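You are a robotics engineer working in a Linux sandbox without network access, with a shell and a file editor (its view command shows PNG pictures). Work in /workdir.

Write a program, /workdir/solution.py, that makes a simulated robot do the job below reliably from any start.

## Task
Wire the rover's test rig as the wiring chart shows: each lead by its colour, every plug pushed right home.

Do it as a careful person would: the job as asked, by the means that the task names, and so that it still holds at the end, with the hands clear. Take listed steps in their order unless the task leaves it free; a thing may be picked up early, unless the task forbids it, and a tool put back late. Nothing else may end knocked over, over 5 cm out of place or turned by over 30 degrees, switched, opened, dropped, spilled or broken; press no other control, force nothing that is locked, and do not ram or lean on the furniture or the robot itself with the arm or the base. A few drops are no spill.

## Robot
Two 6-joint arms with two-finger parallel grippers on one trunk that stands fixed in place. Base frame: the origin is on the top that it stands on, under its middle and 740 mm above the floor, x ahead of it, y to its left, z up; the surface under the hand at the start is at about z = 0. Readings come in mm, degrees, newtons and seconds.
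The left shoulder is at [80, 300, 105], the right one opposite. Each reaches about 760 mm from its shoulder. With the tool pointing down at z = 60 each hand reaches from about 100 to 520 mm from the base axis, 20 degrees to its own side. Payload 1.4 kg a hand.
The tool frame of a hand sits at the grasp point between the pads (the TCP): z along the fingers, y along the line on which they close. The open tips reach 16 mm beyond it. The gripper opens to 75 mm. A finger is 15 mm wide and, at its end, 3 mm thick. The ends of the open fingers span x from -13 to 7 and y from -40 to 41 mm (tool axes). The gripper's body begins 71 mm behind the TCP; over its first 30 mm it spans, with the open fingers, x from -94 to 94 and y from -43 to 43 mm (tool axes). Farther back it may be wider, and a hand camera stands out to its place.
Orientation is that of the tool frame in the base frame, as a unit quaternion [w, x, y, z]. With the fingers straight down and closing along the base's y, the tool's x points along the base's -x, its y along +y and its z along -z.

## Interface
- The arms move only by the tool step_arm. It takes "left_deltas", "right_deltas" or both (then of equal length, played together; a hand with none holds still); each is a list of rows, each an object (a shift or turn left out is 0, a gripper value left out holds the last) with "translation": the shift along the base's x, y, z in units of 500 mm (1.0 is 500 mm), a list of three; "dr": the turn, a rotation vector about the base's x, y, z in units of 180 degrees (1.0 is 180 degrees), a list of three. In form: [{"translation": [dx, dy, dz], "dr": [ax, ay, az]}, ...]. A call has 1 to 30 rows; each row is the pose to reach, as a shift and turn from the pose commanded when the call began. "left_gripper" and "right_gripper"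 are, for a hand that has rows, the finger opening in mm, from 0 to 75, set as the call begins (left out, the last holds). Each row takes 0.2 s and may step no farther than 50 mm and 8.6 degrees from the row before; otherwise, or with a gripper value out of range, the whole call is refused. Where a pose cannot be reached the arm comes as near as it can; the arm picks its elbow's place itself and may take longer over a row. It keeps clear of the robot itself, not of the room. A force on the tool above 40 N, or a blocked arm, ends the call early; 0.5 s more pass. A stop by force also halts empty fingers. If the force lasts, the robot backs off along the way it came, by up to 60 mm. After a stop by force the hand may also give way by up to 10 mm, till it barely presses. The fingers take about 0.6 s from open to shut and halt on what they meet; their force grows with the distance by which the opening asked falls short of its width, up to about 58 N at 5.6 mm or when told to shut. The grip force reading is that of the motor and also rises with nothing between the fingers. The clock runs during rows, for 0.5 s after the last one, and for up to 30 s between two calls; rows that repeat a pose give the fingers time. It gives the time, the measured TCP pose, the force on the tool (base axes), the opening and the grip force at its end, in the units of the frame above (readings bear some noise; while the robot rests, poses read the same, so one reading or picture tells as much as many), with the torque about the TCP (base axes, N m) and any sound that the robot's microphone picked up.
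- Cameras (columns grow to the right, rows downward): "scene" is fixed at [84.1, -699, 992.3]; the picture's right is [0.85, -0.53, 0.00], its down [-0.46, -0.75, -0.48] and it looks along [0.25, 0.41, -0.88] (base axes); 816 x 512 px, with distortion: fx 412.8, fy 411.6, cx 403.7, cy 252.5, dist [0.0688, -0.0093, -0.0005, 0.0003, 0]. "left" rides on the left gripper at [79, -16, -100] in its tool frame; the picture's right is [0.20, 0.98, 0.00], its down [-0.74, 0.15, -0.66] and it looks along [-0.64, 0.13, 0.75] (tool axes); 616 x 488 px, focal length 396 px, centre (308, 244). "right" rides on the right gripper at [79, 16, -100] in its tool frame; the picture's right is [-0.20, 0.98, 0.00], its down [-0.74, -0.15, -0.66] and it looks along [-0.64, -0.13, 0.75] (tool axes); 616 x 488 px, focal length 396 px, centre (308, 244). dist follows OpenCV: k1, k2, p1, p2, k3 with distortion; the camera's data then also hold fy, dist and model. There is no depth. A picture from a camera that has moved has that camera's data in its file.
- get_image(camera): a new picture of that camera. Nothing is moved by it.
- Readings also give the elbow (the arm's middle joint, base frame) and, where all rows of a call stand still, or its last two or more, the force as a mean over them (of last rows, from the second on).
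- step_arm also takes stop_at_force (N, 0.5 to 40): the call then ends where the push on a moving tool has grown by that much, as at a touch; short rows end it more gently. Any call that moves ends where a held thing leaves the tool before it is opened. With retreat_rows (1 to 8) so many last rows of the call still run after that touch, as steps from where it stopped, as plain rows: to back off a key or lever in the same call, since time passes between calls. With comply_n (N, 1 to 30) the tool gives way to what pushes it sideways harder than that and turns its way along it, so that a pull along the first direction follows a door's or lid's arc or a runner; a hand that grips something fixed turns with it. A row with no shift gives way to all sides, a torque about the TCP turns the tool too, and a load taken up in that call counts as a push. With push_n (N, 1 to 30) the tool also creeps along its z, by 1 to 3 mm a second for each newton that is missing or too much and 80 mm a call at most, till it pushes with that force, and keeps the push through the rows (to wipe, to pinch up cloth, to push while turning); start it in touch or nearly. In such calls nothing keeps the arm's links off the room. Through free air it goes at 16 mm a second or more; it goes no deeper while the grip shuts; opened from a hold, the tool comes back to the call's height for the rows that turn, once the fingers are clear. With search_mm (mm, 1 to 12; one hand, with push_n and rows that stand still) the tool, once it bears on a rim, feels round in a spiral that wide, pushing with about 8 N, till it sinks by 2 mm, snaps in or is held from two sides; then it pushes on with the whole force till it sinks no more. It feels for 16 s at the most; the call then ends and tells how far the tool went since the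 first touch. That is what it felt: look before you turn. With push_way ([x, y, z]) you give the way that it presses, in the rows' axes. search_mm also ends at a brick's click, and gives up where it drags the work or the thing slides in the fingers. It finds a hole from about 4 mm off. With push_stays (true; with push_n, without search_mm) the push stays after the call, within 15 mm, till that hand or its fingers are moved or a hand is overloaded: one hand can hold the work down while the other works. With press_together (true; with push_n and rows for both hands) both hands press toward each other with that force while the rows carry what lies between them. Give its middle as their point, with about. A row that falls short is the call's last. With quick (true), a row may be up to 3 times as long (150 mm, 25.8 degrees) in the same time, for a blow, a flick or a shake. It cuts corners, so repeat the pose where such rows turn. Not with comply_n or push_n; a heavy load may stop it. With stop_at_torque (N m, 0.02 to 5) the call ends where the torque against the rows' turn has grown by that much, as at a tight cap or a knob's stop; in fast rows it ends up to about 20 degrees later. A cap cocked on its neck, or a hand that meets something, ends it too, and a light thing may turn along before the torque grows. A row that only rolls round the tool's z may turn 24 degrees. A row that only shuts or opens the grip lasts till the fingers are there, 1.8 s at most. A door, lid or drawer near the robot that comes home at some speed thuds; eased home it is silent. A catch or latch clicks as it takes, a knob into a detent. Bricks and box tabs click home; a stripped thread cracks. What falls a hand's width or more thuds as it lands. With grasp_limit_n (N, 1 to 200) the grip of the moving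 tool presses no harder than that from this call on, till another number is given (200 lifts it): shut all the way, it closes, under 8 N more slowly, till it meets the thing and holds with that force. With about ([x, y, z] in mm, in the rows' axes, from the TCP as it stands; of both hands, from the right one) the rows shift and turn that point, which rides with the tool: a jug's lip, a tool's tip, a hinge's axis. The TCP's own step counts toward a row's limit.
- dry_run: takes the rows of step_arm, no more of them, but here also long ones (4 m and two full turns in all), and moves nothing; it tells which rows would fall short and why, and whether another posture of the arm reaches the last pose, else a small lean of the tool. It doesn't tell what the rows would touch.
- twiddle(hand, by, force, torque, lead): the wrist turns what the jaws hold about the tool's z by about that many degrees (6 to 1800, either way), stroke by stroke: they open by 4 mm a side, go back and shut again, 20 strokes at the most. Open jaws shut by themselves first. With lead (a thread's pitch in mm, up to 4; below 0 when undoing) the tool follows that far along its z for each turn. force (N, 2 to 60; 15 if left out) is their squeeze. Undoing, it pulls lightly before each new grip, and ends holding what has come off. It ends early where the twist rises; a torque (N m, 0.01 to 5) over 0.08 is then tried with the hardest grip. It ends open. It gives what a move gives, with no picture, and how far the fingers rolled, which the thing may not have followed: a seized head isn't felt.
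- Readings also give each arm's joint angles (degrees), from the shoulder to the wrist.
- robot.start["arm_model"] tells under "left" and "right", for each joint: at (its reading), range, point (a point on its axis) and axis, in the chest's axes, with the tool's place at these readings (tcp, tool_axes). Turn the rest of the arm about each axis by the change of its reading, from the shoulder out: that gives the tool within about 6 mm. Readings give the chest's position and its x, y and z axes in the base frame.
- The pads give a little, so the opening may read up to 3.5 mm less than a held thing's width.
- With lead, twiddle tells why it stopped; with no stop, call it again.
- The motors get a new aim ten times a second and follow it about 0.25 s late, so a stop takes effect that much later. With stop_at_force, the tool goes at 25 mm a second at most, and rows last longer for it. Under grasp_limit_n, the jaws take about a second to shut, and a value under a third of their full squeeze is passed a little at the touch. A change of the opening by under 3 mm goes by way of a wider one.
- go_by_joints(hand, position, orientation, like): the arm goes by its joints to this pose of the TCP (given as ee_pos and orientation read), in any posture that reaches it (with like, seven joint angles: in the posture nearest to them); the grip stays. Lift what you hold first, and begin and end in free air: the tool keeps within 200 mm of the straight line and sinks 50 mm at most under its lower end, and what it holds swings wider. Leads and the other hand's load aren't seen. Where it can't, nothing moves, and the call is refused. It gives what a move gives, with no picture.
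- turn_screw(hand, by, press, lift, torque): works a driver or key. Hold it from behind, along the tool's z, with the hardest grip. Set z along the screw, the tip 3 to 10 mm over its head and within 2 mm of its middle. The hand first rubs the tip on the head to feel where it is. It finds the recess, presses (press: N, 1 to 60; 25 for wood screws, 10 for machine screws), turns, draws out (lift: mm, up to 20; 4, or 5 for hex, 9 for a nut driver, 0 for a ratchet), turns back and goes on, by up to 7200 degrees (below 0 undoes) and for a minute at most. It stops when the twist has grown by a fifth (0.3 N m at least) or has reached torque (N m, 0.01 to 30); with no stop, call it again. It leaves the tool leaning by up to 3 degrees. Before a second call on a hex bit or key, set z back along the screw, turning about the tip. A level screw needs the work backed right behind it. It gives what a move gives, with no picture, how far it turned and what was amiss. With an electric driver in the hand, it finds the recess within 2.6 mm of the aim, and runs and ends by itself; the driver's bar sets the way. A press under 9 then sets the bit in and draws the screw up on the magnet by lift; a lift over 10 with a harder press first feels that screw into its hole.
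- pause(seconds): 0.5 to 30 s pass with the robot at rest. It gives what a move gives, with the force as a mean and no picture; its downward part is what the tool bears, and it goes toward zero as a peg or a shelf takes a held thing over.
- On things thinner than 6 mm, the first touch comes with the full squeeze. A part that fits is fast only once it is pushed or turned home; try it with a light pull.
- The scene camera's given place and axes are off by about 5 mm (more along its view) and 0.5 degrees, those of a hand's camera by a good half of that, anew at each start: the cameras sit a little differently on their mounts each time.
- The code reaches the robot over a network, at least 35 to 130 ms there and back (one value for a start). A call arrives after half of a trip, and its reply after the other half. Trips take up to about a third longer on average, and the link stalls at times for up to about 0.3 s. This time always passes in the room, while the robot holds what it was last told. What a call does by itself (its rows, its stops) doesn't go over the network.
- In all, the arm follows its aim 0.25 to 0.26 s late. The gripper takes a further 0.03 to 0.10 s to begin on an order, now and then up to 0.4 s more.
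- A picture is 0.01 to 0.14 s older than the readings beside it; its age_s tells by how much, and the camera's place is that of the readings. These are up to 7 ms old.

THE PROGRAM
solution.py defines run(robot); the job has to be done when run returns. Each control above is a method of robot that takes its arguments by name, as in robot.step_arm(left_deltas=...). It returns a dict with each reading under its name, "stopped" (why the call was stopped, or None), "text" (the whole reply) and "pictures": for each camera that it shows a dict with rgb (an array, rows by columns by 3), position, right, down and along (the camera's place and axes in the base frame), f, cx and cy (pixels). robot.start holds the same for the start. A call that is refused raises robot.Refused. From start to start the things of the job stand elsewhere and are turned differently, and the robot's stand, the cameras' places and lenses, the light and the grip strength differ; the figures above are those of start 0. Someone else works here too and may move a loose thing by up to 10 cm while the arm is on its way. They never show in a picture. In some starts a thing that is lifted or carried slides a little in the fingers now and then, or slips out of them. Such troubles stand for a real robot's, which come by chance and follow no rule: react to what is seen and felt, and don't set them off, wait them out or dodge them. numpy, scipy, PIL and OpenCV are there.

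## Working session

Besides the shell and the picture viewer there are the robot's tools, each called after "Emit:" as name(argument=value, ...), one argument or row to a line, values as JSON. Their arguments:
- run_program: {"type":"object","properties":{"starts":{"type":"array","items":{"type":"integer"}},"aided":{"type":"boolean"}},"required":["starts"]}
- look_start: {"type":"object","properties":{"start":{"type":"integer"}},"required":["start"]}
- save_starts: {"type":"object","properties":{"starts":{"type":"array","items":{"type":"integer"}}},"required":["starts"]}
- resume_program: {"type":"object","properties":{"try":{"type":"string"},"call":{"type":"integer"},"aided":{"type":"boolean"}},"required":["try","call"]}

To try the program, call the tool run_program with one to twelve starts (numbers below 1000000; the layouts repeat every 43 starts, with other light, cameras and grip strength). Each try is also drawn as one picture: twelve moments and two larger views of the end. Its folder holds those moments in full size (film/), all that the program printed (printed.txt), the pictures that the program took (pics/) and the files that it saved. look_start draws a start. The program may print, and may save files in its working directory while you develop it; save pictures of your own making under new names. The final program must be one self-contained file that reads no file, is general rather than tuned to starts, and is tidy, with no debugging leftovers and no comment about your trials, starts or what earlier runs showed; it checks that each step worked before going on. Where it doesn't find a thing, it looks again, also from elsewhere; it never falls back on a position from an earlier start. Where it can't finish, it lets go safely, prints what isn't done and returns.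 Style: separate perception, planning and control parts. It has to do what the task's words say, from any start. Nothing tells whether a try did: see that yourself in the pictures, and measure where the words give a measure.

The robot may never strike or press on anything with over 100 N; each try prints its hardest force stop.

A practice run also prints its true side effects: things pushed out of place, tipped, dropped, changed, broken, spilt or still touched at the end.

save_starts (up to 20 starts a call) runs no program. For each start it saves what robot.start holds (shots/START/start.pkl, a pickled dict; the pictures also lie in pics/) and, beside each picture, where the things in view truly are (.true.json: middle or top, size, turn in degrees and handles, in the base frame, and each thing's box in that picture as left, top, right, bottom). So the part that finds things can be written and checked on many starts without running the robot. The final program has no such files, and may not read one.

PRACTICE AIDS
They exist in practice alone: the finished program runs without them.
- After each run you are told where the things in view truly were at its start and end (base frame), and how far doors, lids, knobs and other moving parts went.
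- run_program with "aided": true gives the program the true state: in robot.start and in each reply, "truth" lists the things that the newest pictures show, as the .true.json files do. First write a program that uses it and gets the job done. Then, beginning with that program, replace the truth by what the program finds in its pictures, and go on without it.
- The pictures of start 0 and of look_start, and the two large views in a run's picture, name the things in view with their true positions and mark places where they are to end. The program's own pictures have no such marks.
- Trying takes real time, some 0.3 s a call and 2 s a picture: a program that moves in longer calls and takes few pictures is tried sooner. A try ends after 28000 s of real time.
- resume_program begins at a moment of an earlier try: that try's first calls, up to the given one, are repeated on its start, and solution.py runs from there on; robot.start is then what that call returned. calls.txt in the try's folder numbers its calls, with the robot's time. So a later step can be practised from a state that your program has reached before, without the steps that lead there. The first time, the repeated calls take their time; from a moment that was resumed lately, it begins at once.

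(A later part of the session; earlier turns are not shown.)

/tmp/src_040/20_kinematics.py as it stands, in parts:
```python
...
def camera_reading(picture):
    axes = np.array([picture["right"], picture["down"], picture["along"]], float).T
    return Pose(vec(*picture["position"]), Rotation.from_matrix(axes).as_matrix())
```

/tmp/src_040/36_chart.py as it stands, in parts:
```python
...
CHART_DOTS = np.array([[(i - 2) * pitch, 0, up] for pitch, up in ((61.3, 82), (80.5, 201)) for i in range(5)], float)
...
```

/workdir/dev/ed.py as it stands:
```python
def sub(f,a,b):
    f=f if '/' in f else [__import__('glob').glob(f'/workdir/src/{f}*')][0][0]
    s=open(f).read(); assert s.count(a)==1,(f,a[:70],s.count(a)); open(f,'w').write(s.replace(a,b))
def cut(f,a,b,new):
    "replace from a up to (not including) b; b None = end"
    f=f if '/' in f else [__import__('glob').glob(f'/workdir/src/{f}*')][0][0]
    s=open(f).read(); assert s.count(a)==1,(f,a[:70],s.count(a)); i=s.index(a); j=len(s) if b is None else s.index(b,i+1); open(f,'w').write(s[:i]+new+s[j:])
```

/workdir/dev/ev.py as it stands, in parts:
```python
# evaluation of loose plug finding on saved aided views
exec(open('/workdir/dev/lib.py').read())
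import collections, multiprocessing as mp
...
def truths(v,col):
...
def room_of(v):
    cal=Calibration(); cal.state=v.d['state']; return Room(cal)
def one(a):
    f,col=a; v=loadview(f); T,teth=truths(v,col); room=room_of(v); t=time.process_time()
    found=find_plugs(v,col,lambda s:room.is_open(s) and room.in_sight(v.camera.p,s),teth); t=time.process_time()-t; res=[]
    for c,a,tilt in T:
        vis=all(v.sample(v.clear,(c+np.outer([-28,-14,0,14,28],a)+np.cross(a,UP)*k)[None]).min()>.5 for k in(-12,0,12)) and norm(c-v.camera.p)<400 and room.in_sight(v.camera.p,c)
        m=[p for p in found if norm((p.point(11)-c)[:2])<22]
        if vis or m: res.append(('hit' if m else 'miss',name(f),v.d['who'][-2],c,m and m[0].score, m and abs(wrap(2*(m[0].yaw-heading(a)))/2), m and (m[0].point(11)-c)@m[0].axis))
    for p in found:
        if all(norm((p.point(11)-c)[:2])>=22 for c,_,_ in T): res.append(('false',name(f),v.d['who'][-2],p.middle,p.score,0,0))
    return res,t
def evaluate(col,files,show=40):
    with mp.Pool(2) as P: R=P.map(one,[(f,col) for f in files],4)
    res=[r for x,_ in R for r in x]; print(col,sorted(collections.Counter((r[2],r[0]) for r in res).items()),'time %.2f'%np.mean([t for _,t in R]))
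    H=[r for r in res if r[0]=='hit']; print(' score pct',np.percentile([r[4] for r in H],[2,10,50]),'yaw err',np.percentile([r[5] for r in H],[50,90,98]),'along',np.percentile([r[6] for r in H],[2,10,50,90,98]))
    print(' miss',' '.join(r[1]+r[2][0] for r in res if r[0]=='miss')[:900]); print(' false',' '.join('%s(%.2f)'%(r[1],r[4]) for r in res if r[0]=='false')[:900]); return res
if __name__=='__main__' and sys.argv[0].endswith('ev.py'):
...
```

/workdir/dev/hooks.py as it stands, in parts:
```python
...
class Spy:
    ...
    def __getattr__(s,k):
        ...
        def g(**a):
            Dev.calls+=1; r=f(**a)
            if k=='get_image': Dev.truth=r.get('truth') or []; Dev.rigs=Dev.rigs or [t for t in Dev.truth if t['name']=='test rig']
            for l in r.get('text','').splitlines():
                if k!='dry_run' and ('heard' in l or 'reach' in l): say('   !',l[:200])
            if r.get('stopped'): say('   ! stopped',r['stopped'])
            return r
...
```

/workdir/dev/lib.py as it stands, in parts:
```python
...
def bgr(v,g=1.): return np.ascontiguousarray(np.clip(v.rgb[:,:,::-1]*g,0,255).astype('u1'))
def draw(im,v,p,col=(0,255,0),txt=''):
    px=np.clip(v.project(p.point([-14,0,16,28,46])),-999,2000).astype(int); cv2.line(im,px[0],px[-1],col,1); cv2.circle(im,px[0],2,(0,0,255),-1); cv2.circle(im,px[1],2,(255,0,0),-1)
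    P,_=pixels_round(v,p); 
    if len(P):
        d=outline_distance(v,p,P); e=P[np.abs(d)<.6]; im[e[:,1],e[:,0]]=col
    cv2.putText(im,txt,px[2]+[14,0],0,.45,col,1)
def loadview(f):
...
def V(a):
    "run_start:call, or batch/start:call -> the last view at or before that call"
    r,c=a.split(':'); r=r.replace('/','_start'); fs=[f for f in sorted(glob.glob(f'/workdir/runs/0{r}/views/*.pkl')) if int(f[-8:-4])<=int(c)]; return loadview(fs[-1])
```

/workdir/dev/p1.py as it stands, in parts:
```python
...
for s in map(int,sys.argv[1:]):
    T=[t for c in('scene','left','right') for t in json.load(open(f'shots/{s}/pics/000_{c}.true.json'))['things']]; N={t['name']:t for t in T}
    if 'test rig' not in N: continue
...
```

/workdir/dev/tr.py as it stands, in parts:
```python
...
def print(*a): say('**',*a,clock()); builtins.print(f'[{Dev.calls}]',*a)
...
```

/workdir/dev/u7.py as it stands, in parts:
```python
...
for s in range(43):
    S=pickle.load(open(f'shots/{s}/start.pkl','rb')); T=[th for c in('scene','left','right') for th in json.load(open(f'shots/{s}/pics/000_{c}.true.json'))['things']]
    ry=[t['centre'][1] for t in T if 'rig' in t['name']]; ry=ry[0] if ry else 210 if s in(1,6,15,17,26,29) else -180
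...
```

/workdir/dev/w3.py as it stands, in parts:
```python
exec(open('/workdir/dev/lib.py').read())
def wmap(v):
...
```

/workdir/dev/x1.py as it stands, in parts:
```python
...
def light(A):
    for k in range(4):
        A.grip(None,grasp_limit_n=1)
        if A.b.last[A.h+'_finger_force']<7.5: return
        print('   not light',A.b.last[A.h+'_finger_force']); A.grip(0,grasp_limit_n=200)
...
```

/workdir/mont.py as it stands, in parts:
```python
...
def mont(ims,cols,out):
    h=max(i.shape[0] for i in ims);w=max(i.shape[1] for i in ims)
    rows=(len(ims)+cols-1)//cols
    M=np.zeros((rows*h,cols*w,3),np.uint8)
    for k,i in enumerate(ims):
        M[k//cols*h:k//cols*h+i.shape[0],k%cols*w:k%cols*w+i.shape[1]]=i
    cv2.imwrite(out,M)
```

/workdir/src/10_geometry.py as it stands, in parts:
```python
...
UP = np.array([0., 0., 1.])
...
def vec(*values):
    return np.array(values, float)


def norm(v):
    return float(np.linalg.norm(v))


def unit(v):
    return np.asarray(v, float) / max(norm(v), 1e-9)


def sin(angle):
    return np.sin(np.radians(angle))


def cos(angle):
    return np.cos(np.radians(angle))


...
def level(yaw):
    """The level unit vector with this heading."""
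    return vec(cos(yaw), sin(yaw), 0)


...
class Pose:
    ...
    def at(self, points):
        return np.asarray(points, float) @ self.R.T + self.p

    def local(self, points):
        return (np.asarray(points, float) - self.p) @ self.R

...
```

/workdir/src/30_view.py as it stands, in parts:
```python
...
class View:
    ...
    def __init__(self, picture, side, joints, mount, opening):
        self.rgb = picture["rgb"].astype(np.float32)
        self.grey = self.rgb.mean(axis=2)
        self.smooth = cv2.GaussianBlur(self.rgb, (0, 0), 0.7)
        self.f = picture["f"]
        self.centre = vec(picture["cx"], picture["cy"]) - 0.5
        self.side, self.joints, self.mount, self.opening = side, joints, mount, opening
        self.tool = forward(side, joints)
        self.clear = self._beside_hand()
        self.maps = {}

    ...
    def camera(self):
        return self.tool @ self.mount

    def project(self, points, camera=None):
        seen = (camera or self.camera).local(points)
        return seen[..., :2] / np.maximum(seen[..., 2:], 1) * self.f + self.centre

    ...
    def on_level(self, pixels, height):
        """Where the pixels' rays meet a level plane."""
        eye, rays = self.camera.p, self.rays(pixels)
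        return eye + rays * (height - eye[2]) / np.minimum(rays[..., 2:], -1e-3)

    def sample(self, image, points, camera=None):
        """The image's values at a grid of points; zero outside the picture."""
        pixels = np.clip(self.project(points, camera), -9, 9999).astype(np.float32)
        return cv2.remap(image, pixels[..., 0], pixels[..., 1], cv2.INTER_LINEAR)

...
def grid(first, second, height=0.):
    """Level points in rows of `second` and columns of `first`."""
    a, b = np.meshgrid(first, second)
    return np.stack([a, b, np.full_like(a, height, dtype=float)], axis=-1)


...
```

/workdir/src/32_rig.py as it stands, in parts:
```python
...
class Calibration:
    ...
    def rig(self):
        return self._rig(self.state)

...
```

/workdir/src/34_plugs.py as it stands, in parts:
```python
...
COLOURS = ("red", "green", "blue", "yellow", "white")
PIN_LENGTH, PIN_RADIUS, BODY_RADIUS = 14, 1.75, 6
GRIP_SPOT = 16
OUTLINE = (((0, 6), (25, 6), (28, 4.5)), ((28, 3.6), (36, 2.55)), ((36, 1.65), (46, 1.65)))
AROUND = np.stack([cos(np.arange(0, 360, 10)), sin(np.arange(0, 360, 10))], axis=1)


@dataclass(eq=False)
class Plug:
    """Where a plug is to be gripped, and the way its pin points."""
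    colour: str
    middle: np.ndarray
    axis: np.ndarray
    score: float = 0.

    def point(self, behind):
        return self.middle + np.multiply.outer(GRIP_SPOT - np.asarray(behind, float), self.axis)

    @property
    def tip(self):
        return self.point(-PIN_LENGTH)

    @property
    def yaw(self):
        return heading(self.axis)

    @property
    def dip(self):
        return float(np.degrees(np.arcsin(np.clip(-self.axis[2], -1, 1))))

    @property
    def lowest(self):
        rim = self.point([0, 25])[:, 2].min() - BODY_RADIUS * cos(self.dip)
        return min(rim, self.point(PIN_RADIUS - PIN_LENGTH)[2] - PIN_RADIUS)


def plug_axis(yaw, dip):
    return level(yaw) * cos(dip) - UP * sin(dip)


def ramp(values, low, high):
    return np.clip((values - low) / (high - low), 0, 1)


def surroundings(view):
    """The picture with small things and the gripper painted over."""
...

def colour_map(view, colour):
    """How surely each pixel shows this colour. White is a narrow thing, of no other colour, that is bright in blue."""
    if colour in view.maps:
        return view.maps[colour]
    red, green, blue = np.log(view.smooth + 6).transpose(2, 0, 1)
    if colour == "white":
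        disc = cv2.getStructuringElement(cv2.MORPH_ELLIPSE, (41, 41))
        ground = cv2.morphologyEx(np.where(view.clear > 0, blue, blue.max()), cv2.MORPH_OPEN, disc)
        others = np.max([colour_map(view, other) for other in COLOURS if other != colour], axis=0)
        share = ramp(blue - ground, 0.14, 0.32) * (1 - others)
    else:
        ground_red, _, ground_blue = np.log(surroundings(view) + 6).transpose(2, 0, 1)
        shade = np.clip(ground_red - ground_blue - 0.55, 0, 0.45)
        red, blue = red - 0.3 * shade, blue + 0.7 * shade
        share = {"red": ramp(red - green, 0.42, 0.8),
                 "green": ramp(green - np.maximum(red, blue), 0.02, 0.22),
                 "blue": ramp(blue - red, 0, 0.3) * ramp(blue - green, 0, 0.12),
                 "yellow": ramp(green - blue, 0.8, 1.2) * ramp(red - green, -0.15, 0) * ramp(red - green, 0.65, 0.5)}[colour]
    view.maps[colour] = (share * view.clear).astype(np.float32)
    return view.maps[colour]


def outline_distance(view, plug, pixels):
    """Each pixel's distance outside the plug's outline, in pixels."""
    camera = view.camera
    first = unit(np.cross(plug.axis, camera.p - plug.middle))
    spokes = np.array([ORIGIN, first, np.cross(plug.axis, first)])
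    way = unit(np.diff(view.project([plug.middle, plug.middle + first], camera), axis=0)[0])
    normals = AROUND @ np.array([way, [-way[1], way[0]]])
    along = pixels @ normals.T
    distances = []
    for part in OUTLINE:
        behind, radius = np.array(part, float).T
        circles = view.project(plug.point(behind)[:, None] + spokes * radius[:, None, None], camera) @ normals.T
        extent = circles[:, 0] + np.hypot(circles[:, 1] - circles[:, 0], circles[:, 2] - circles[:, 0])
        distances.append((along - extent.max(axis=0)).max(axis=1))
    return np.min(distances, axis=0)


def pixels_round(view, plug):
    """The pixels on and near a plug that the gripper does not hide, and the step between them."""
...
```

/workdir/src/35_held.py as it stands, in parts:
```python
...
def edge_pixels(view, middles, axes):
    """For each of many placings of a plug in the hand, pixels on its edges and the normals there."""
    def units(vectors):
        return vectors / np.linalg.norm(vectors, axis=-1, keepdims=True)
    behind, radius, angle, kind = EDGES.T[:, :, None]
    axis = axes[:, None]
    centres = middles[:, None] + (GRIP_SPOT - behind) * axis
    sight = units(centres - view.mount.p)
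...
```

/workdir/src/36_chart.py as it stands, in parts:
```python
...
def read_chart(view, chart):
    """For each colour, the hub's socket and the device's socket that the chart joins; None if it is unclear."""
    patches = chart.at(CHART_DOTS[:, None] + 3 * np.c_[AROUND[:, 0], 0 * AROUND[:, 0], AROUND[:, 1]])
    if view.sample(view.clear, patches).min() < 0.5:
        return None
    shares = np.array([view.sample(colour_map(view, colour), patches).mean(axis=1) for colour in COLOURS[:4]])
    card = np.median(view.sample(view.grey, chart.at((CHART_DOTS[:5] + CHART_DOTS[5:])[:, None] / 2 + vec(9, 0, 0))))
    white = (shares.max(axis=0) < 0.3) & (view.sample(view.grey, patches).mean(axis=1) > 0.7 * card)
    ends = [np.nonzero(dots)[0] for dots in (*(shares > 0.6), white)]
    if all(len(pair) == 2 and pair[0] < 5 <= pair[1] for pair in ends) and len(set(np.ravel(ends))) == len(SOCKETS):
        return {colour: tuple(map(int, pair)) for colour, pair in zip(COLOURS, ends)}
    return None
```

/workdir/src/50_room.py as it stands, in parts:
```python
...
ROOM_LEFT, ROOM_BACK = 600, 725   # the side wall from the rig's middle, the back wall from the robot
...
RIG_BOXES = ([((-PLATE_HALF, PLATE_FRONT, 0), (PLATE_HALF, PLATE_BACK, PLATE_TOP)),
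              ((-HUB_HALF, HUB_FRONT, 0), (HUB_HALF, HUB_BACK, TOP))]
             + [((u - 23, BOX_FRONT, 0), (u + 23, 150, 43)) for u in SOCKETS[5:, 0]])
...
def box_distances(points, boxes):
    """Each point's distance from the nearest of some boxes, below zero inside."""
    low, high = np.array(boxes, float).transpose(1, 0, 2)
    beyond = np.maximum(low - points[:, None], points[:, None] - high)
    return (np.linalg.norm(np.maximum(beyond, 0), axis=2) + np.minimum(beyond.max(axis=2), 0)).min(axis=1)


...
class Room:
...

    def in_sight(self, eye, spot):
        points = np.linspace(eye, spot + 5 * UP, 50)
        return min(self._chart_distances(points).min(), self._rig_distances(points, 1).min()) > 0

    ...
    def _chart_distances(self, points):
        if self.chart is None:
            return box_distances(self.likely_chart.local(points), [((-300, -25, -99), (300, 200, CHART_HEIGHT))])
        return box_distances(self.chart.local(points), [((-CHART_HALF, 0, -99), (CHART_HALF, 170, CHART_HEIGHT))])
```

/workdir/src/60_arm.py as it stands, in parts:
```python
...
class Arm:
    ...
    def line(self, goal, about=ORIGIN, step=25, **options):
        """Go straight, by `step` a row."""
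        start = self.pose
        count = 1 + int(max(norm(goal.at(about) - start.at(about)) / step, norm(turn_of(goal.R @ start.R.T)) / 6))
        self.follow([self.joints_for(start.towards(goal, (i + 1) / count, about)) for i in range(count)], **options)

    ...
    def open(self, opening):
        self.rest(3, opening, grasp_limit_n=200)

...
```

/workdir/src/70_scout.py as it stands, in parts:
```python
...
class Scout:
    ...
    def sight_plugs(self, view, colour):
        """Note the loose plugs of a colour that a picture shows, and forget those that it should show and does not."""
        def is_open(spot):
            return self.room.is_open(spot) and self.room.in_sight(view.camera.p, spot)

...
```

View /workdir/v/m.png

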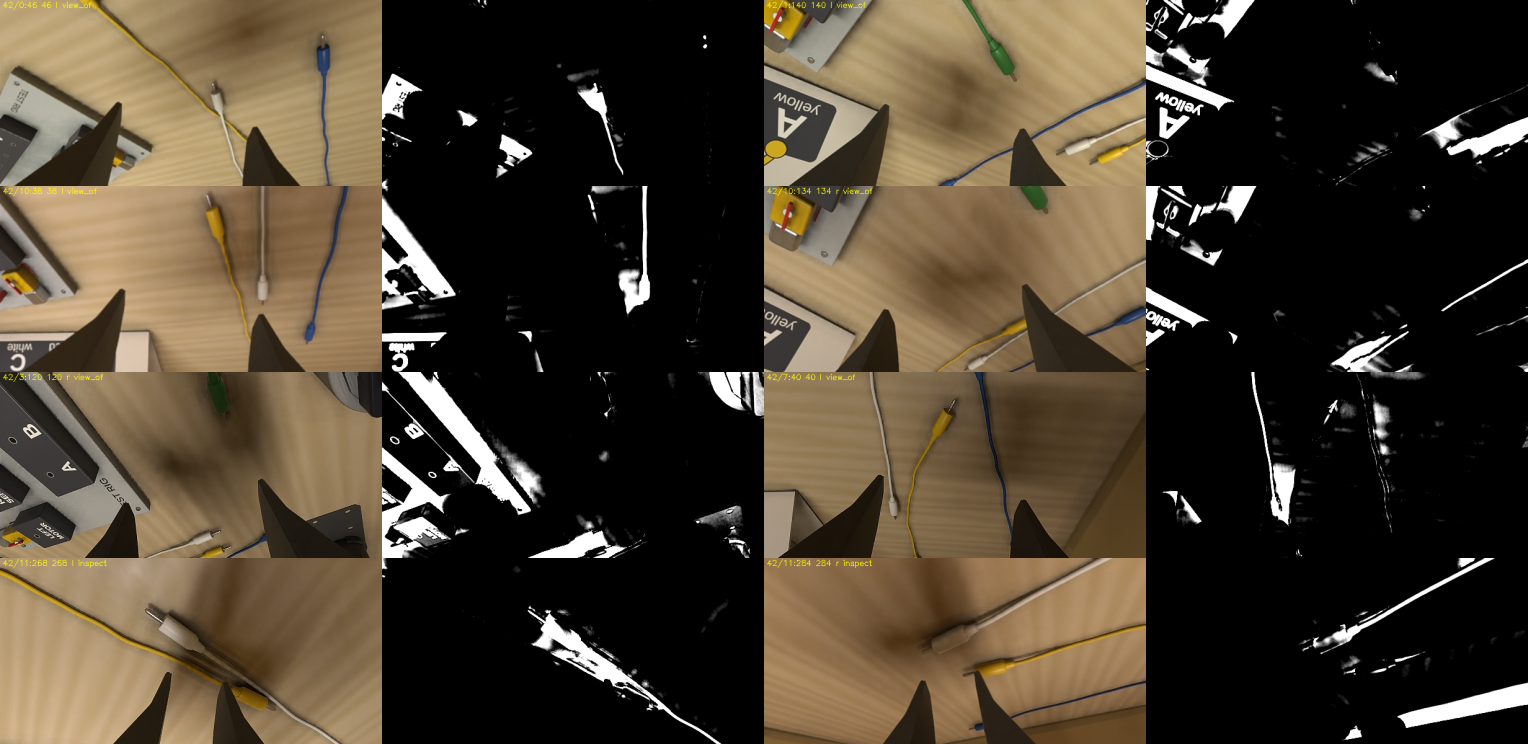

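```bash
cd /workdir; grep -n "pixels_round\|outline_distance\|likeness\|shows(\|AROUND\|fit_plug\|find_plugs\|is_open" src/*.py dev/lib.py dev/tr.py dev/hooks.py dev/smoke.py | grep -v "^src/34" | cut -c1-170; mkdir -p old; cp -r src old/src042; python3 - <<'E'
exec(open('dev/ed.py').read())
f='src/34_plugs.py'
cut(f,'OUTLINE = ','\n\n@dataclass','''# Stretches of a plug's outline: place, radius, and angle round from where the pin shows.
STRETCHES = [[(s, r, way * 90) for s, r in stretch] for way in (-1, 1) for stretch in (
    ((2, 6), (9, 6), (16, 6), (23, 6)), ((30.5, 3.3), (34, 2.8), (39, 1.65), (44, 1.65)))]
OUTLINE = np.vstack(STRETCHES + [[(0.3, 6, angle) for angle in (-50, -32, 32, 50)]])
# The blend of logarithms of red, green and blue in which a colour stands out by about one.
BLENDS = {"red": (2.5, -2.5, 0), "green": (-3, 3, 0), "blue": (-2, 0, 2), "yellow": (0.5, 2, -2.5), "white": (0, 0, 4)}
''')
cut(f,'def colour_map',None,'''def colour_map(view, colour):
    """How surely each pixel shows this colour. White is a narrow thing, of no other colour, that is bright in blue."""
    if not view.maps:
        red, green, blue = view.light.transpose(2, 0, 1)
        ground_red, _, ground_blue = np.log(surroundings(view) + 6).transpose(2, 0, 1)
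        shade = np.clip(ground_red - ground_blue - 0.55, 0, 0.45)
        warm, cool = red - 0.3 * shade - green, blue + 0.7 * shade - green
        maps = [ramp(warm, 0.42, 0.8), ramp(-np.maximum(warm, cool), 0.02, 0.22),
                ramp(cool - warm, 0, 0.3) * ramp(cool, 0, 0.12),
                ramp(-cool, 0.8, 1.2) * ramp(warm, -0.15, 0) * ramp(warm, 0.65, 0.5)]
        plain = (1 - np.max(maps, axis=0)) * view.clear
        ground = cv2.morphologyEx(np.where(plain > 0.5, blue, blue.max()), cv2.MORPH_OPEN,
                                  cv2.getStructuringElement(cv2.MORPH_ELLIPSE, (45, 45)))
        maps.append(ramp(blue - ground, 0.05, 0.2) * plain)
        view.maps = {name: (share * view.clear).astype(np.float32) for name, share in zip(COLOURS, maps)}
    return view.maps[colour]


def shows(view, plug):
    return view.sample(view.clear, plug.point([[-3, 4, 12, 20, 28, 36]])).min() > 0.5


def outline_contrast(view, colour, middles, axes, gap):
    """For each of many placings of a plug, how plainly each stretch of its outline shows, from 0 to 1."""
    behind, radius, angle = OUTLINE.T[:, :, None]
    axes, sight = axes[:, None], units(middles - view.camera.p)[:, None]
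    aside = units(np.cross(sight, axes))
    ahead, squash = np.cross(aside, sight), np.abs((sight * axes).sum(axis=2, keepdims=True))
    edges = middles[:, None] + (GRIP_SPOT - behind) * axes + radius * (sin(angle) * aside + cos(angle) * squash * ahead)
    outward = np.where(np.abs(angle) == 90, sin(angle) * aside, ahead) * gap
    blend = view.light @ np.float32(BLENDS[colour])
    steps = view.sample(blend, edges - outward) - view.sample(blend, edges + outward)
    coloured = view.sample(colour_map(view, colour), edges - outward * np.minimum(radius, 2.5) / gap)
    return (np.tanh(np.maximum(steps, 0)) * coloured).reshape(len(middles), -1, 4).mean(axis=2)


def likeness(contrasts):
    """A plug shows all round its outline."""
    return (contrasts.mean(axis=1) + np.sort(contrasts, axis=1)[:, :2].mean(axis=1)) / 2


def fit_plug(views, plug, tethered):
    """Fit a plug that rests on the table to its pictures; the last picture is trusted to be placed right."""
    eye, chance = views[-1].camera.p, np.random.default_rng(0)
    frame = np.array([level(plug.yaw), level(plug.yaw + 90), unit(plug.middle - eye)])
    usual_dip, dip_doubt = (15, 30) if tethered else (0, 3)
    mean, spread = np.zeros(8), np.diag(vec(3, 2, 6, 6, 12 if tethered else 1, 2, 2, 2) ** 2)
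    for gap in (2.5, 2, 1.6, 1.3, 1, 0.8, 0.8, 0.8, 0.8, 0.8):
        tries = chance.multivariate_normal(mean, spread, 500)
        middles, dips = plug.middle + tries[:, :3] @ frame, plug.dip + tries[:, 4]
        axes = plug_axis(plug.yaw + tries[:, 3], dips)
        doubts = np.c_[(middles[:, 2] - resting_height(dips)) / 8, (dips - usual_dip) / dip_doubt, tries[:, 5:] / 3]
        scores = sum(outline_contrast(view, plug.colour, middles + tries[:, 5:] * (view is not views[-1]), axes, gap)
                     .mean(axis=1) for view in views) - 0.01 * (doubts ** 2).sum(axis=1)
        best = tries[np.argsort(-scores)[:50]]
        mean, spread = best.mean(axis=0), 1.3 * np.cov(best.T)
    middle, axis = plug.middle + mean[:3] @ frame, plug_axis(plug.yaw + mean[3], plug.dip + mean[4])
    score = likeness(outline_contrast(views[-1], plug.colour, middle[None], axis[None], 1))[0]
    return Plug(plug.colour, middle, axis, float(score))


def find_plugs(view, colour, is_open, tethered):
    """The loose plugs of a colour in a picture, best first; `is_open` tells where one can lie."""
    blob = cv2.morphologyEx((colour_map(view, colour) > 0.5).astype(np.uint8), cv2.MORPH_CLOSE, np.ones((3, 3)))
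    thickness = cv2.distanceTransform(blob, cv2.DIST_L2, 5)
    pixels = np.argwhere(thickness > 2)[:, ::-1]
    spots = view.on_level(pixels, BODY_RADIUS)
    distances = np.linalg.norm(spots - view.camera.p, axis=1)
    kept = (distances < 480) & (np.abs(thickness[thickness > 2] * distances / view.f - 7) < 4) & is_open(spots)
    pixels = pixels[kept][np.unique(np.round(spots[kept] / 2.2), axis=0, return_index=True)[1]]
    if not len(pixels):
        return []
    rough = []
    for yaw, dip in product(range(0, 360, 12), (0, 22, 42) if tethered else (0,)):
        middles, axis = view.on_level(pixels, resting_height(dip)), plug_axis(yaw, dip)
        scores = likeness(outline_contrast(view, colour, middles, axis[None], 2.5))
        rough += [Plug(colour, middles[i], axis, scores[i]) for i in np.nonzero(scores > 0.25)[0]]
    found = distinct(fit_plug([view], plug, tethered) for plug in distinct(rough)[:6])
    return [plug for plug in found if plug.score > LEAST_LIKENESS]


def distinct(plugs):
    """The best of each cluster of plugs, best first."""
    kept = []
    for plug in sorted(plugs, key=lambda plug: -plug.score):
        if all(norm((plug.middle - other.middle)[:2]) > 14 for other in kept):
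            kept.append(plug)
    return kept


''')
sub(f,'''
    @property
    def lowest(self):
        rim = self.point([0, 25])[:, 2].min() - BODY_RADIUS * cos(self.dip)
        return min(rim, self.point(PIN_RADIUS - PIN_LENGTH)[2] - PIN_RADIUS)
''','')
sub(f,'''    return level(yaw) * cos(dip) - UP * sin(dip)
''','''    return np.stack([cos(yaw) * cos(dip), sin(yaw) * cos(dip), -sin(dip)], axis=-1)


def resting_height(dip):
    """How high the grip spot is of a plug that rests on its body or on its pin."""
    on_body = BODY_RADIUS * cos(dip) + np.maximum(GRIP_SPOT * sin(dip), (GRIP_SPOT - 25) * sin(dip))
    return np.maximum(on_body, PIN_RADIUS + (GRIP_SPOT + PIN_LENGTH - PIN_RADIUS) * sin(dip))
''')
sub(f,'GRIP_SPOT = 16\n','GRIP_SPOT = 16\nLEAST_LIKENESS = 0.2\n')
sub('10','''def sin(angle):''','''def units(vectors):
    return vectors / np.linalg.norm(vectors, axis=-1, keepdims=True)


def sin(angle):''')
sub('35','''    def units(vectors):
        return vectors / np.linalg.norm(vectors, axis=-1, keepdims=True)
''','')
sub('30','''        self.f = picture["f"]''','''        self.light = np.log(self.smooth + 6)
        self.f = picture["f"]''')
sub('36','''    patches = chart.at(CHART_DOTS[:, None] + 3 * np.c_[AROUND[:, 0], 0 * AROUND[:, 0], AROUND[:, 1]])''','''    patches = chart.at(CHART_DOTS[:, None] + [vec(cos(angle), 0, sin(angle)) * 3 for angle in range(0, 360, 10)])''')
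cut('50','    def is_open','    def in_sight','''    def is_open(self, spots):
        """Whether each spot is on the open table, where a loose plug can lie."""
        spots = np.reshape(spots, (-1, 3)) * vec(1, 1, 0)
        gaps = [box_distances(self.rig.local(spots), RIG_BOXES), self._chart_distances(spots) - 10,
                ROOM_BACK + 10 - spots[:, 0], self.rig.p[1] + ROOM_LEFT + 40 - spots[:, 1]]
        return np.min(gaps, axis=0) > 10

''')
s=open('dev/ev.py').read()
s=s.replace("found=find_plugs(v,col,lambda s:room.is_open(s) and room.in_sight(v.camera.p,s),teth);","found=[p for p in find_plugs(v,col,room.is_open,teth) if room.in_sight(v.camera.p,p.middle)];")
s=s.replace("print(' miss'","print(' false scores',np.sort([r[4] for r in res if r[0]=='false'])[::-1][:24],'\\n low hits',np.sort([r[4] for r in H])[:16]); pickle.dump(res,open(f'/tmp/res_{col}.pkl','wb')); print(' miss'")
s=s.replace("for r in res if r[0]=='false')[:900]","for r in sorted(res,key=lambda r:-(r[4] or 0)) if r[0]=='false')[:300]")
open('dev/ev.py','w').write(s)
s=open('dev/lib.py').read()
i=s.index('    P,_=pixels_round'); j=s.index('    cv2.putText(im,txt')
s=s[:i]+'''    a=unit(np.cross(p.axis,p.middle-v.camera.p))
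    for w in(-1,1): cv2.polylines(im,[(v.project(p.point([0,25,28,28,36,36,46])+np.outer([6,6,4.5,3.6,2.55,1.65,1.65],a)*w)*8).astype('i4')],False,col,1,cv2.LINE_AA,3)
'''+s[j:]
open('dev/lib.py','w').write(s)
E
export OMP_NUM_THREADS=1; time python3 dev/ev.py 042 white
```

```text
src/36_chart.py:34:    patches = chart.at(CHART_DOTS[:, None] + 3 * np.c_[AROUND[:, 0], 0 * AROUND[:, 0], AROUND[:, 1]])
src/50_room.py:59:    def is_open(self, spot):
src/70_scout.py:143:        def is_open(spot):
src/70_scout.py:144:            return self.room.is_open(spot) and self.room.in_sight(view.camera.p, spot)
src/70_scout.py:147:        found = find_plugs(view, colour, is_open, tethered)
src/70_scout.py:150:                and not (shows(view, plug) and norm(plug.middle - view.camera.p) < 300)]
src/70_scout.py:162:                         and self.room.is_open(spot) and np.linalg.norm((seen - spot)[:, :2], axis=1).min() > 25), None)
src/72_hands.py:33:        closer = fit_plug([first, self.scout.look(arm)], plug, self.room.anchor(plug.colour) is not None)
src/72_hands.py:75:        arm.open(GRIP_OPENING if self.room.is_open(pose.p) else SOCKET_OPENING)
dev/lib.py:7:    P,_=pixels_round(v,p); 
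dev/lib.py:9:        d=outline_distance(v,p,P); e=P[np.abs(d)<.6]; im[e[:,1],e[:,0]]=col
dev/smoke.py:29:def find_plugs(view,colour,is_open,tethered):
dev/smoke.py:30:    job=JOB[0]; is_open(vec(300,0,6))
dev/smoke.py:41:G.update(find_plugs=find_plugs,measure_mount=lambda v:v.mount,find_chart=lambda v,g:g,read_chart=lambda v,c:dict(green=(3,6),white=(2,8),yellow=(0,7),red=
dev/smoke.py:42:  fit_plug=lambda v,p,t:p,fit_held=lambda v,c,p,d,s=0:Plug(c,vec(5,0,10),rot_y(15)@UP,.3 if R.random()<P/2 else .8),standing_gap=lambda *a:R.choice([None,
white [(('inspect', 'false'), 210), (('inspect', 'hit'), 40), (('pick', 'false'), 235), (('pick', 'hit'), 25), (('pick', 'miss'), 1), (('view_of', 'false'), 513), (('view_of', 'hit'), 68), (('view_of', 'miss'), 3)] time 0.84
 score pct [0.37 0.64 0.93] yaw err [ 1.2  12.9  51.95] along [-13.74  -8.81   0.52  13.14  19.3 ]
 false scores [0.98 0.97 0.95 0.95 0.94 0.94 0.94 0.92 0.92 0.91 0.9  0.9  0.88 0.87 0.86 0.86 0.85 0.85 0.84 0.81 0.77 0.76 0.76 0.75] 
 low hits [0.31 0.34 0.35 0.38 0.42 0.44 0.47 0.48 0.49 0.52 0.53 0.53 0.63 0.64 0.64 0.64]
 miss 42/1:164v 42/1:190p 42/1:284v 42/7:49v
 false 42/7:49(0.98) 42/4:1052(0.97) 42/1:284(0.95) 42/1:164(0.95) 42/1:210(0.94) 42/1:288(0.94) 42/1:140(0.94) 42/1:168(0.92) 42/1:190(0.92) 42/1:263(0.91) 42/6:131(0.90) 42/6:503(0.90) 42/6:682(0.88) 42/6:620(0.87) 42/6:682(0.86) 42/6:563(0.86) 42/6:620(0.85) 42/10:140(0.85) 42/5:105(0.84) 42/6:432(0.81)
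real	2m48.722s
user	5m18.843s
sys	0m8.237s
```

```bash
cd /workdir; cat > dev/w4.py <<'E'
# w4.py colour kind first count step : crops of evaluation results
exec(open('/workdir/dev/ev.py').read())
col,kind,a,n,st=sys.argv[1],sys.argv[2],*map(int,sys.argv[3:6]); res=[r for r in pickle.load(open(f'/tmp/res_{col}.pkl','rb')) if r[0]==kind]
res.sort(key=lambda r:(r[4] or 0)*(-1 if kind=='false' else 1)); ims=[]
for r in res[a:a+n*st:st]:
    v=V(r[1]); T,teth=truths(v,col); room=room_of(v); im=bgr(v,1.3); F=find_plugs(v,col,room.is_open,teth)
    p=min(F,key=lambda p:norm(p.middle-r[3])) if F and kind!='miss' else None
    c=v.project(p.middle if p else r[3]).astype(int); k=norm(r[3]-v.camera.p)/396
    if p: draw(im,v,p)
    w=int(48/k); im=cv2.copyMakeBorder(im,300,300,300,300,0)[c[1]+300-w:c[1]+300+w,c[0]+300-w:c[0]+300+w]; im=cv2.resize(im,(190,190),interpolation=cv2.INTER_CUBIC)
    cv2.putText(im,'%s %.2f d%.0f %.0f'%(r[1][3:],r[4] or 0,p.dip if p else 0,k*396),(2,12),0,.42,(0,255,255),1); ims.append(im)
mont(ims,8,'/workdir/v/m.png')
E
python3 dev/w4.py white false 0 40 1
```

```text
(no output)
```

View /workdir/v/m.png

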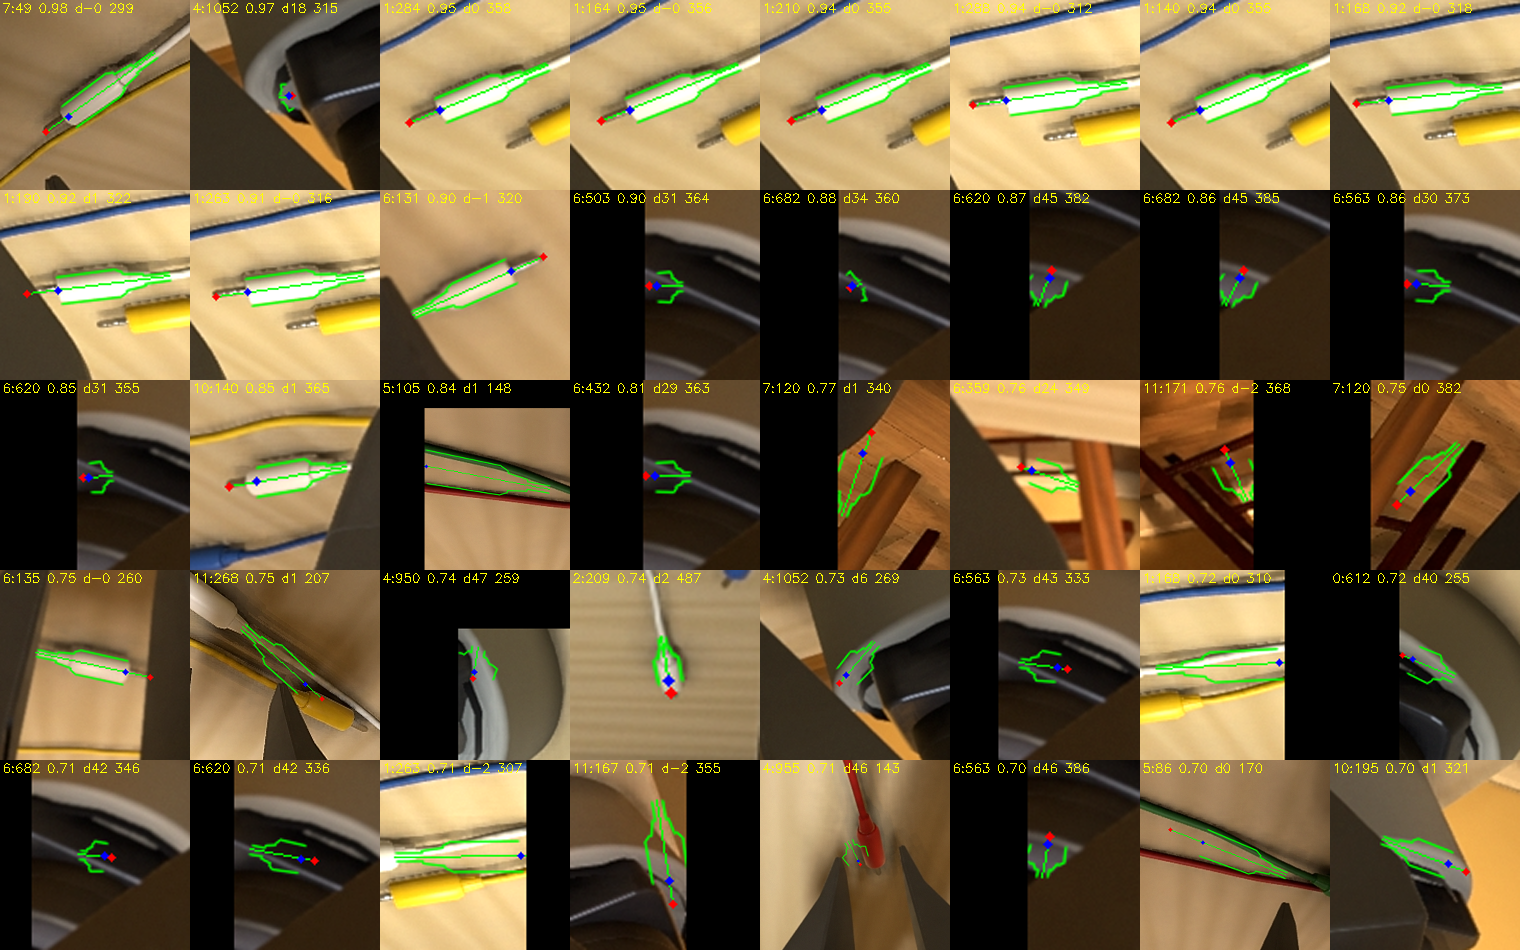

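```bash
cd /workdir; python3 - <<'E'
exec(open('/workdir/dev/lib.py').read())
ims=[]
for a in ('42/11:169','42/7:120','42/6:359','42/6:563','42/5:86','42/6:1174'):
    v=V(a); im=bgr(v,1.2)
    for x in range(-100,801,50):
        for y in range(-900,901,50):
            P=vec(x,y,0)
            if v.camera.local(P)[2]>30:
                p=v.project(P).astype(int)
                if 0<p[0]<616 and 0<p[1]<488 and norm(P-v.camera.p)<520: cv2.circle(im,p,2,(0,255,0),-1); (x%100==0 and y%100==0) and cv2.putText(im,f'{x},{y}',p,0,.45,(0,255,255),1)
    ims.append(cv2.resize(im[:380],None,fx=.8,fy=.8))
mont(ims,3,'v/m.png')
E
```

```text
(no output)
```

View /workdir/v/m.png

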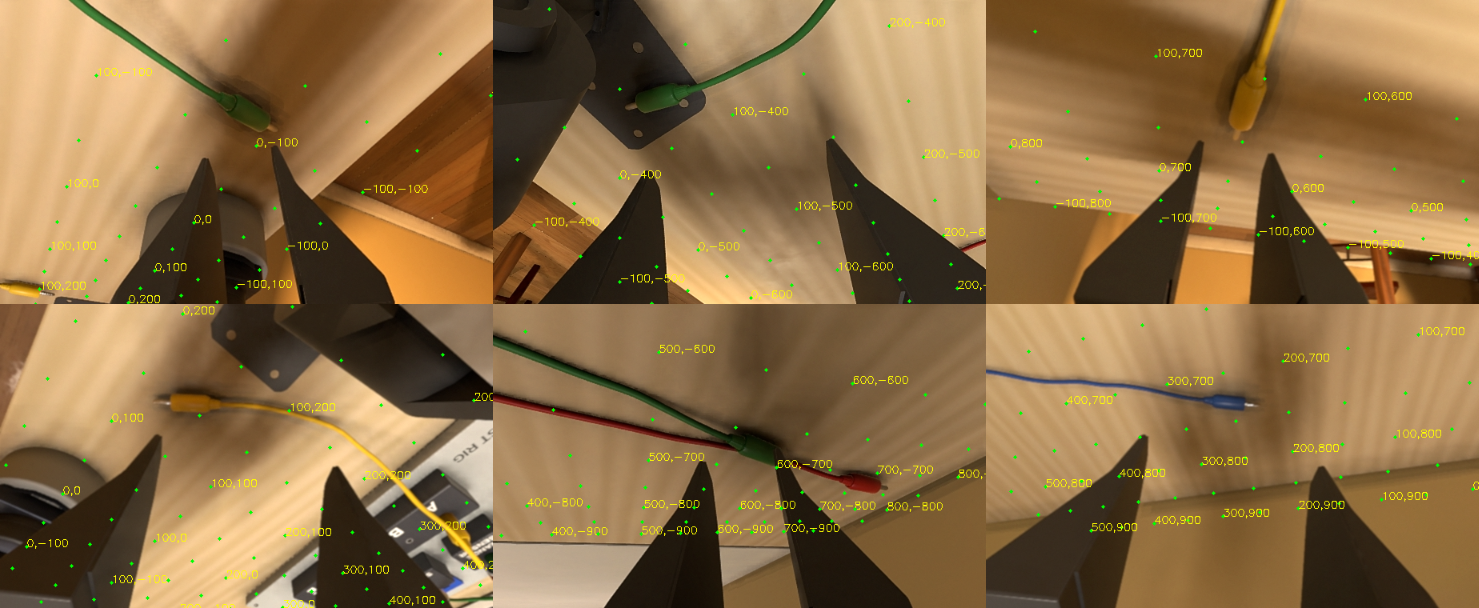

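```bash
cd /workdir; ls shots | wc -l; python3 - <<'E'
exec(open('/workdir/dev/lib.py').read())
ims=[]
for s in sorted(map(int,[p.split('/')[-1] for p in glob.glob('shots/*')])):
    st=pickle.load(open(f'shots/{s}/start.pkl','rb')); p=st['pictures']['scene']; cam=camera_reading(p); im=p['rgb']; L=np.log(cv2.GaussianBlur(im.astype('f4'),(0,0),.8)+6)
    K=np.array([[p['f'],0,p['cx']],[0,p.get('fy',p['f']),p['cy']],[0,0,1]]); 
    def pr(P): return cv2.projectPoints(cam.local(P).reshape(-1,3),np.zeros(3),np.zeros(3),K,np.array(p['dist'],float))[0].reshape(*P.shape[:-1],2).astype('f4')
    T=[t for c in('scene','left','right') for t in json.load(open(f'shots/{s}/pics/000_{c}.true.json'))['things']]; N={t['name']:t for t in T}
    r=N.get('test rig'); ys=[t['centre'][1] for t in T if 'jack' in t['name']]; xs=[t['centre'][0] for t in T if 'jack' in t['name']]
    if s in (0,1,6,8,15,17,26,28,29,3,9,12):
        im=np.ascontiguousarray(im[:,:,::-1])
        for y in range(400,1001,100):
            q=pr(grid(np.array([100.,700]),np.array([y*1.])))[0].astype(int); cv2.line(im,q[0],q[1],(0,255,0) if y!=800 else (0,0,255),1)
        cv2.putText(im,f"{s} rig {r and r['centre'][:2]} ymax {max(ys)}",(100,14),0,.45,(0,255,255),1); ims.append(im[:250,90:590])
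mont(ims,3,'v/m.png')
E
```

```text
43
```

View /workdir/v/m.png

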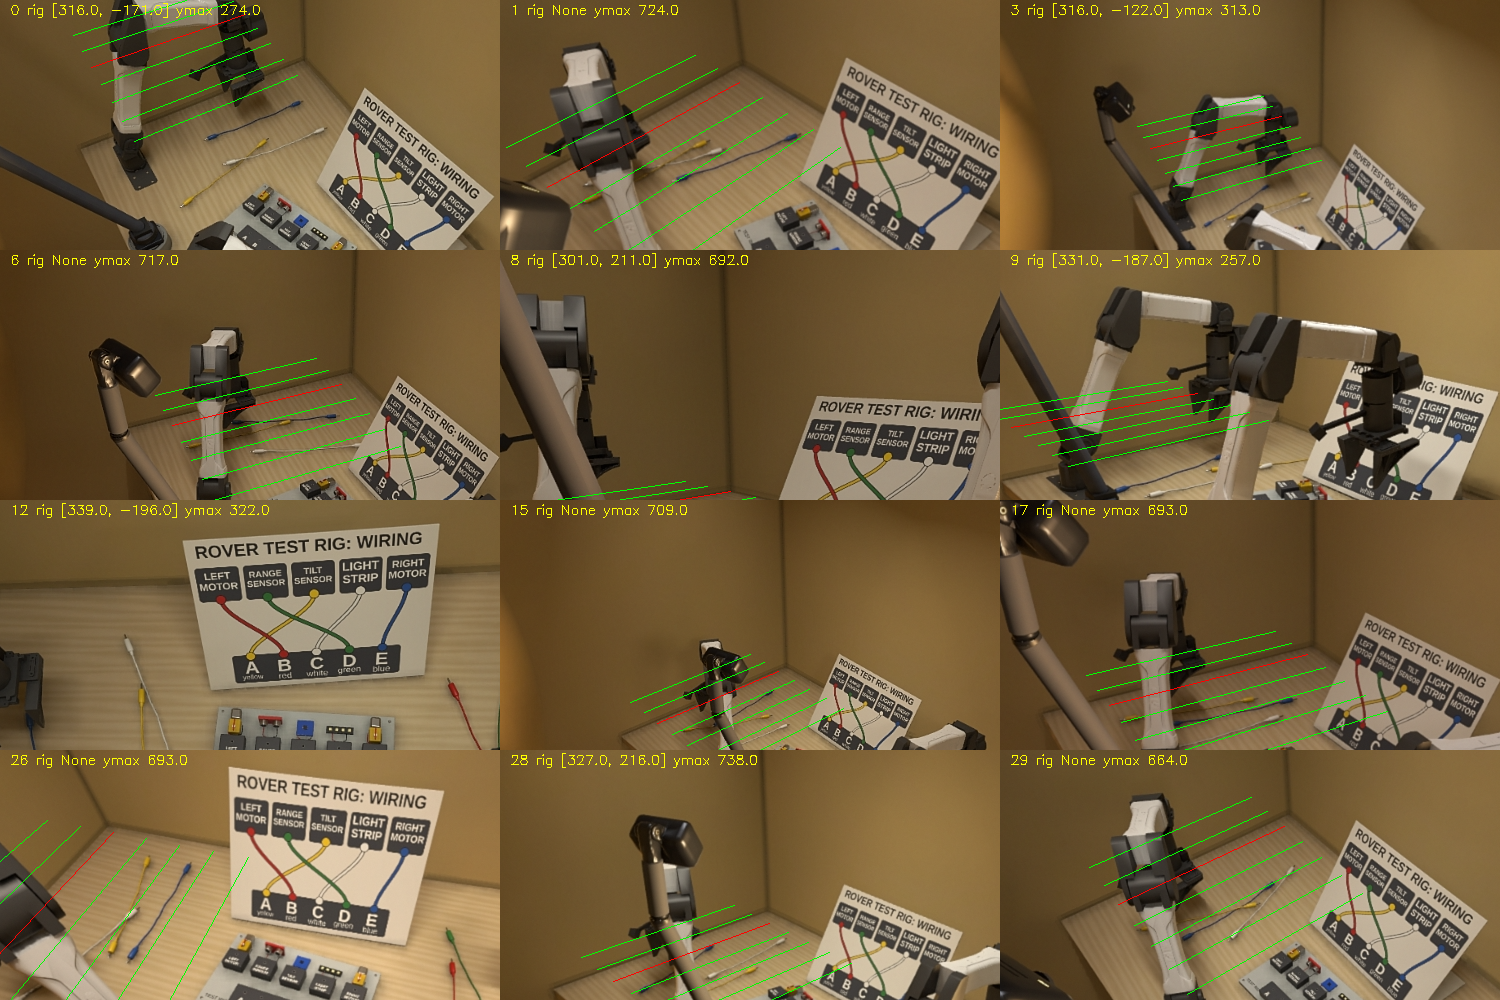

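```bash
cd /workdir; python3 - <<'E'
exec(open('/workdir/dev/lib.py').read())
out=[]
for s in range(43):
    st=pickle.load(open(f'shots/{s}/start.pkl','rb')); p=st['pictures']['scene']; cam=camera_reading(p); im=p['rgb']; L=np.log(cv2.GaussianBlur(im.astype('f4'),(0,0),.8)+6).mean(axis=2)
    K=np.array([[p['f'],0,p['cx']],[0,p.get('fy',p['f']),p['cy']],[0,0,1]]); 
    def sm(P):
        q=cv2.projectPoints(cam.local(P).reshape(-1,3),np.zeros(3),np.zeros(3),K,np.array(p['dist'],float))[0].reshape(*P.shape[:-1],2).astype('f4'); return cv2.remap(L,q[...,0],q[...,1],cv2.INTER_LINEAR,borderValue=np.nan)
    T=[t for c in('scene','left','right') for t in json.load(open(f'shots/{s}/pics/000_{c}.true.json'))['things']]; N={t['name']:t for t in T}
    ys=[t['centre'][1] for t in T if 'jack' in t['name']]; xs=[t['centre'][0] for t in T if 'jack' in t['name']]; left=s in(1,6,8,15,17,26,28,29)
    Y=np.arange(430,620,4.)+360*left; I=sm(grid(np.arange(200,700,5.),Y)); d=np.nanmedian(I[:-3]-I[3:],axis=1); k=np.nanargmax(d) if np.isfinite(d).any() else 0
    X=np.arange(680,860,4.); J=sm(grid(X,np.arange(120,440,5.)+360*left)).T; e=np.nanmedian(J[:-3]-J[3:],axis=1); m=np.nanargmax(e) if np.isfinite(e).any() else 0
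    out.append(f"{s}:{Y[k]+6:.0f}({d[k]:.2f})/{X[m]+6:.0f}({e[m]:.2f}) max {max(ys):.0f},{max(xs):.0f}")
print(' | '.join(out))
E
```

```text
0:456(0.28)/758(0.20) max 274,650 | 1:860(0.26)/766(0.24) max 724,631 | 2:440(0.32)/738(0.26) max 368,635 | 3:508(0.18)/738(0.34) max 313,625 | 4:448(0.19)/746(0.19) max 300,586 | 5:436(0.25)/718(0.20) max 285,671 | 6:856(0.24)/814(0.19) max 717,562 | 7:456(0.23)/834(0.22) max 352,595 | 8:804(0.18)/702(0.16) max 692,636 | 9:564(0.00)/714(0.19) max 257,558 | 10:448(0.18)/758(0.17) max 297,661 | 11:464(0.16)/754(0.07) max 342,550 | 12:440(0.10)/750(0.24) max 322,625 | 13:500(0.20)/758(0.19) max 240,650 | 14:488(0.24)/734(0.22) max 273,612 | 15:812(0.19)/746(0.17) max 709,546 | 16:468(0.00)/786(0.05) max 311,495 | 17:844(0.22)/802(0.48) max 693,559 | 18:436(0.17)/786(0.06) max 246,638 | 19:436(0.12)/750(0.16) max 295,589 | 20:480(0.21)/774(0.07) max 289,616 | 21:480(0.17)/710(0.18) max 236,513 | 22:532(0.02)/742(0.28) max 198,625 | 23:436(0.10)/778(0.06) max 178,617 | 24:460(0.17)/850(0.42) max 260,584 | 25:436(0.09)/754(0.15) max 295,606 | 26:828(0.27)/726(0.27) max 693,621 | 27:484(0.21)/710(0.29) max 196,625 | 28:884(0.22)/758(0.21) max 738,653 | 29:844(0.28)/746(0.20) max 664,578 | 30:528(0.00)/702(0.20) max 288,594 | 31:592(0.05)/734(0.27) max 285,655 | 32:436(0.28)/722(0.39) max 258,625 | 33:524(0.03)/750(0.32) max 263,676 | 34:484(0.23)/694(0.13) max 338,582 | 35:444(0.23)/746(0.25) max 284,673 | 36:436(0.14)/694(0.28) max 295,557 | 37:440(0.19)/714(0.16) max 224,659 | 38:548(0.00)/830(0.00) max 359,488 | 39:496(0.01)/742(0.19) max 242,654 | 40:444(0.25)/730(0.18) max 317,633 | 41:436(0.10)/794(0.03) max 255,575 | 42:584(0.08)/742(0.33) max 344,585<stdin>:10: RuntimeWarning: All-NaN slice encountered
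<stdin>:11: RuntimeWarning: All-NaN slice encountered
```

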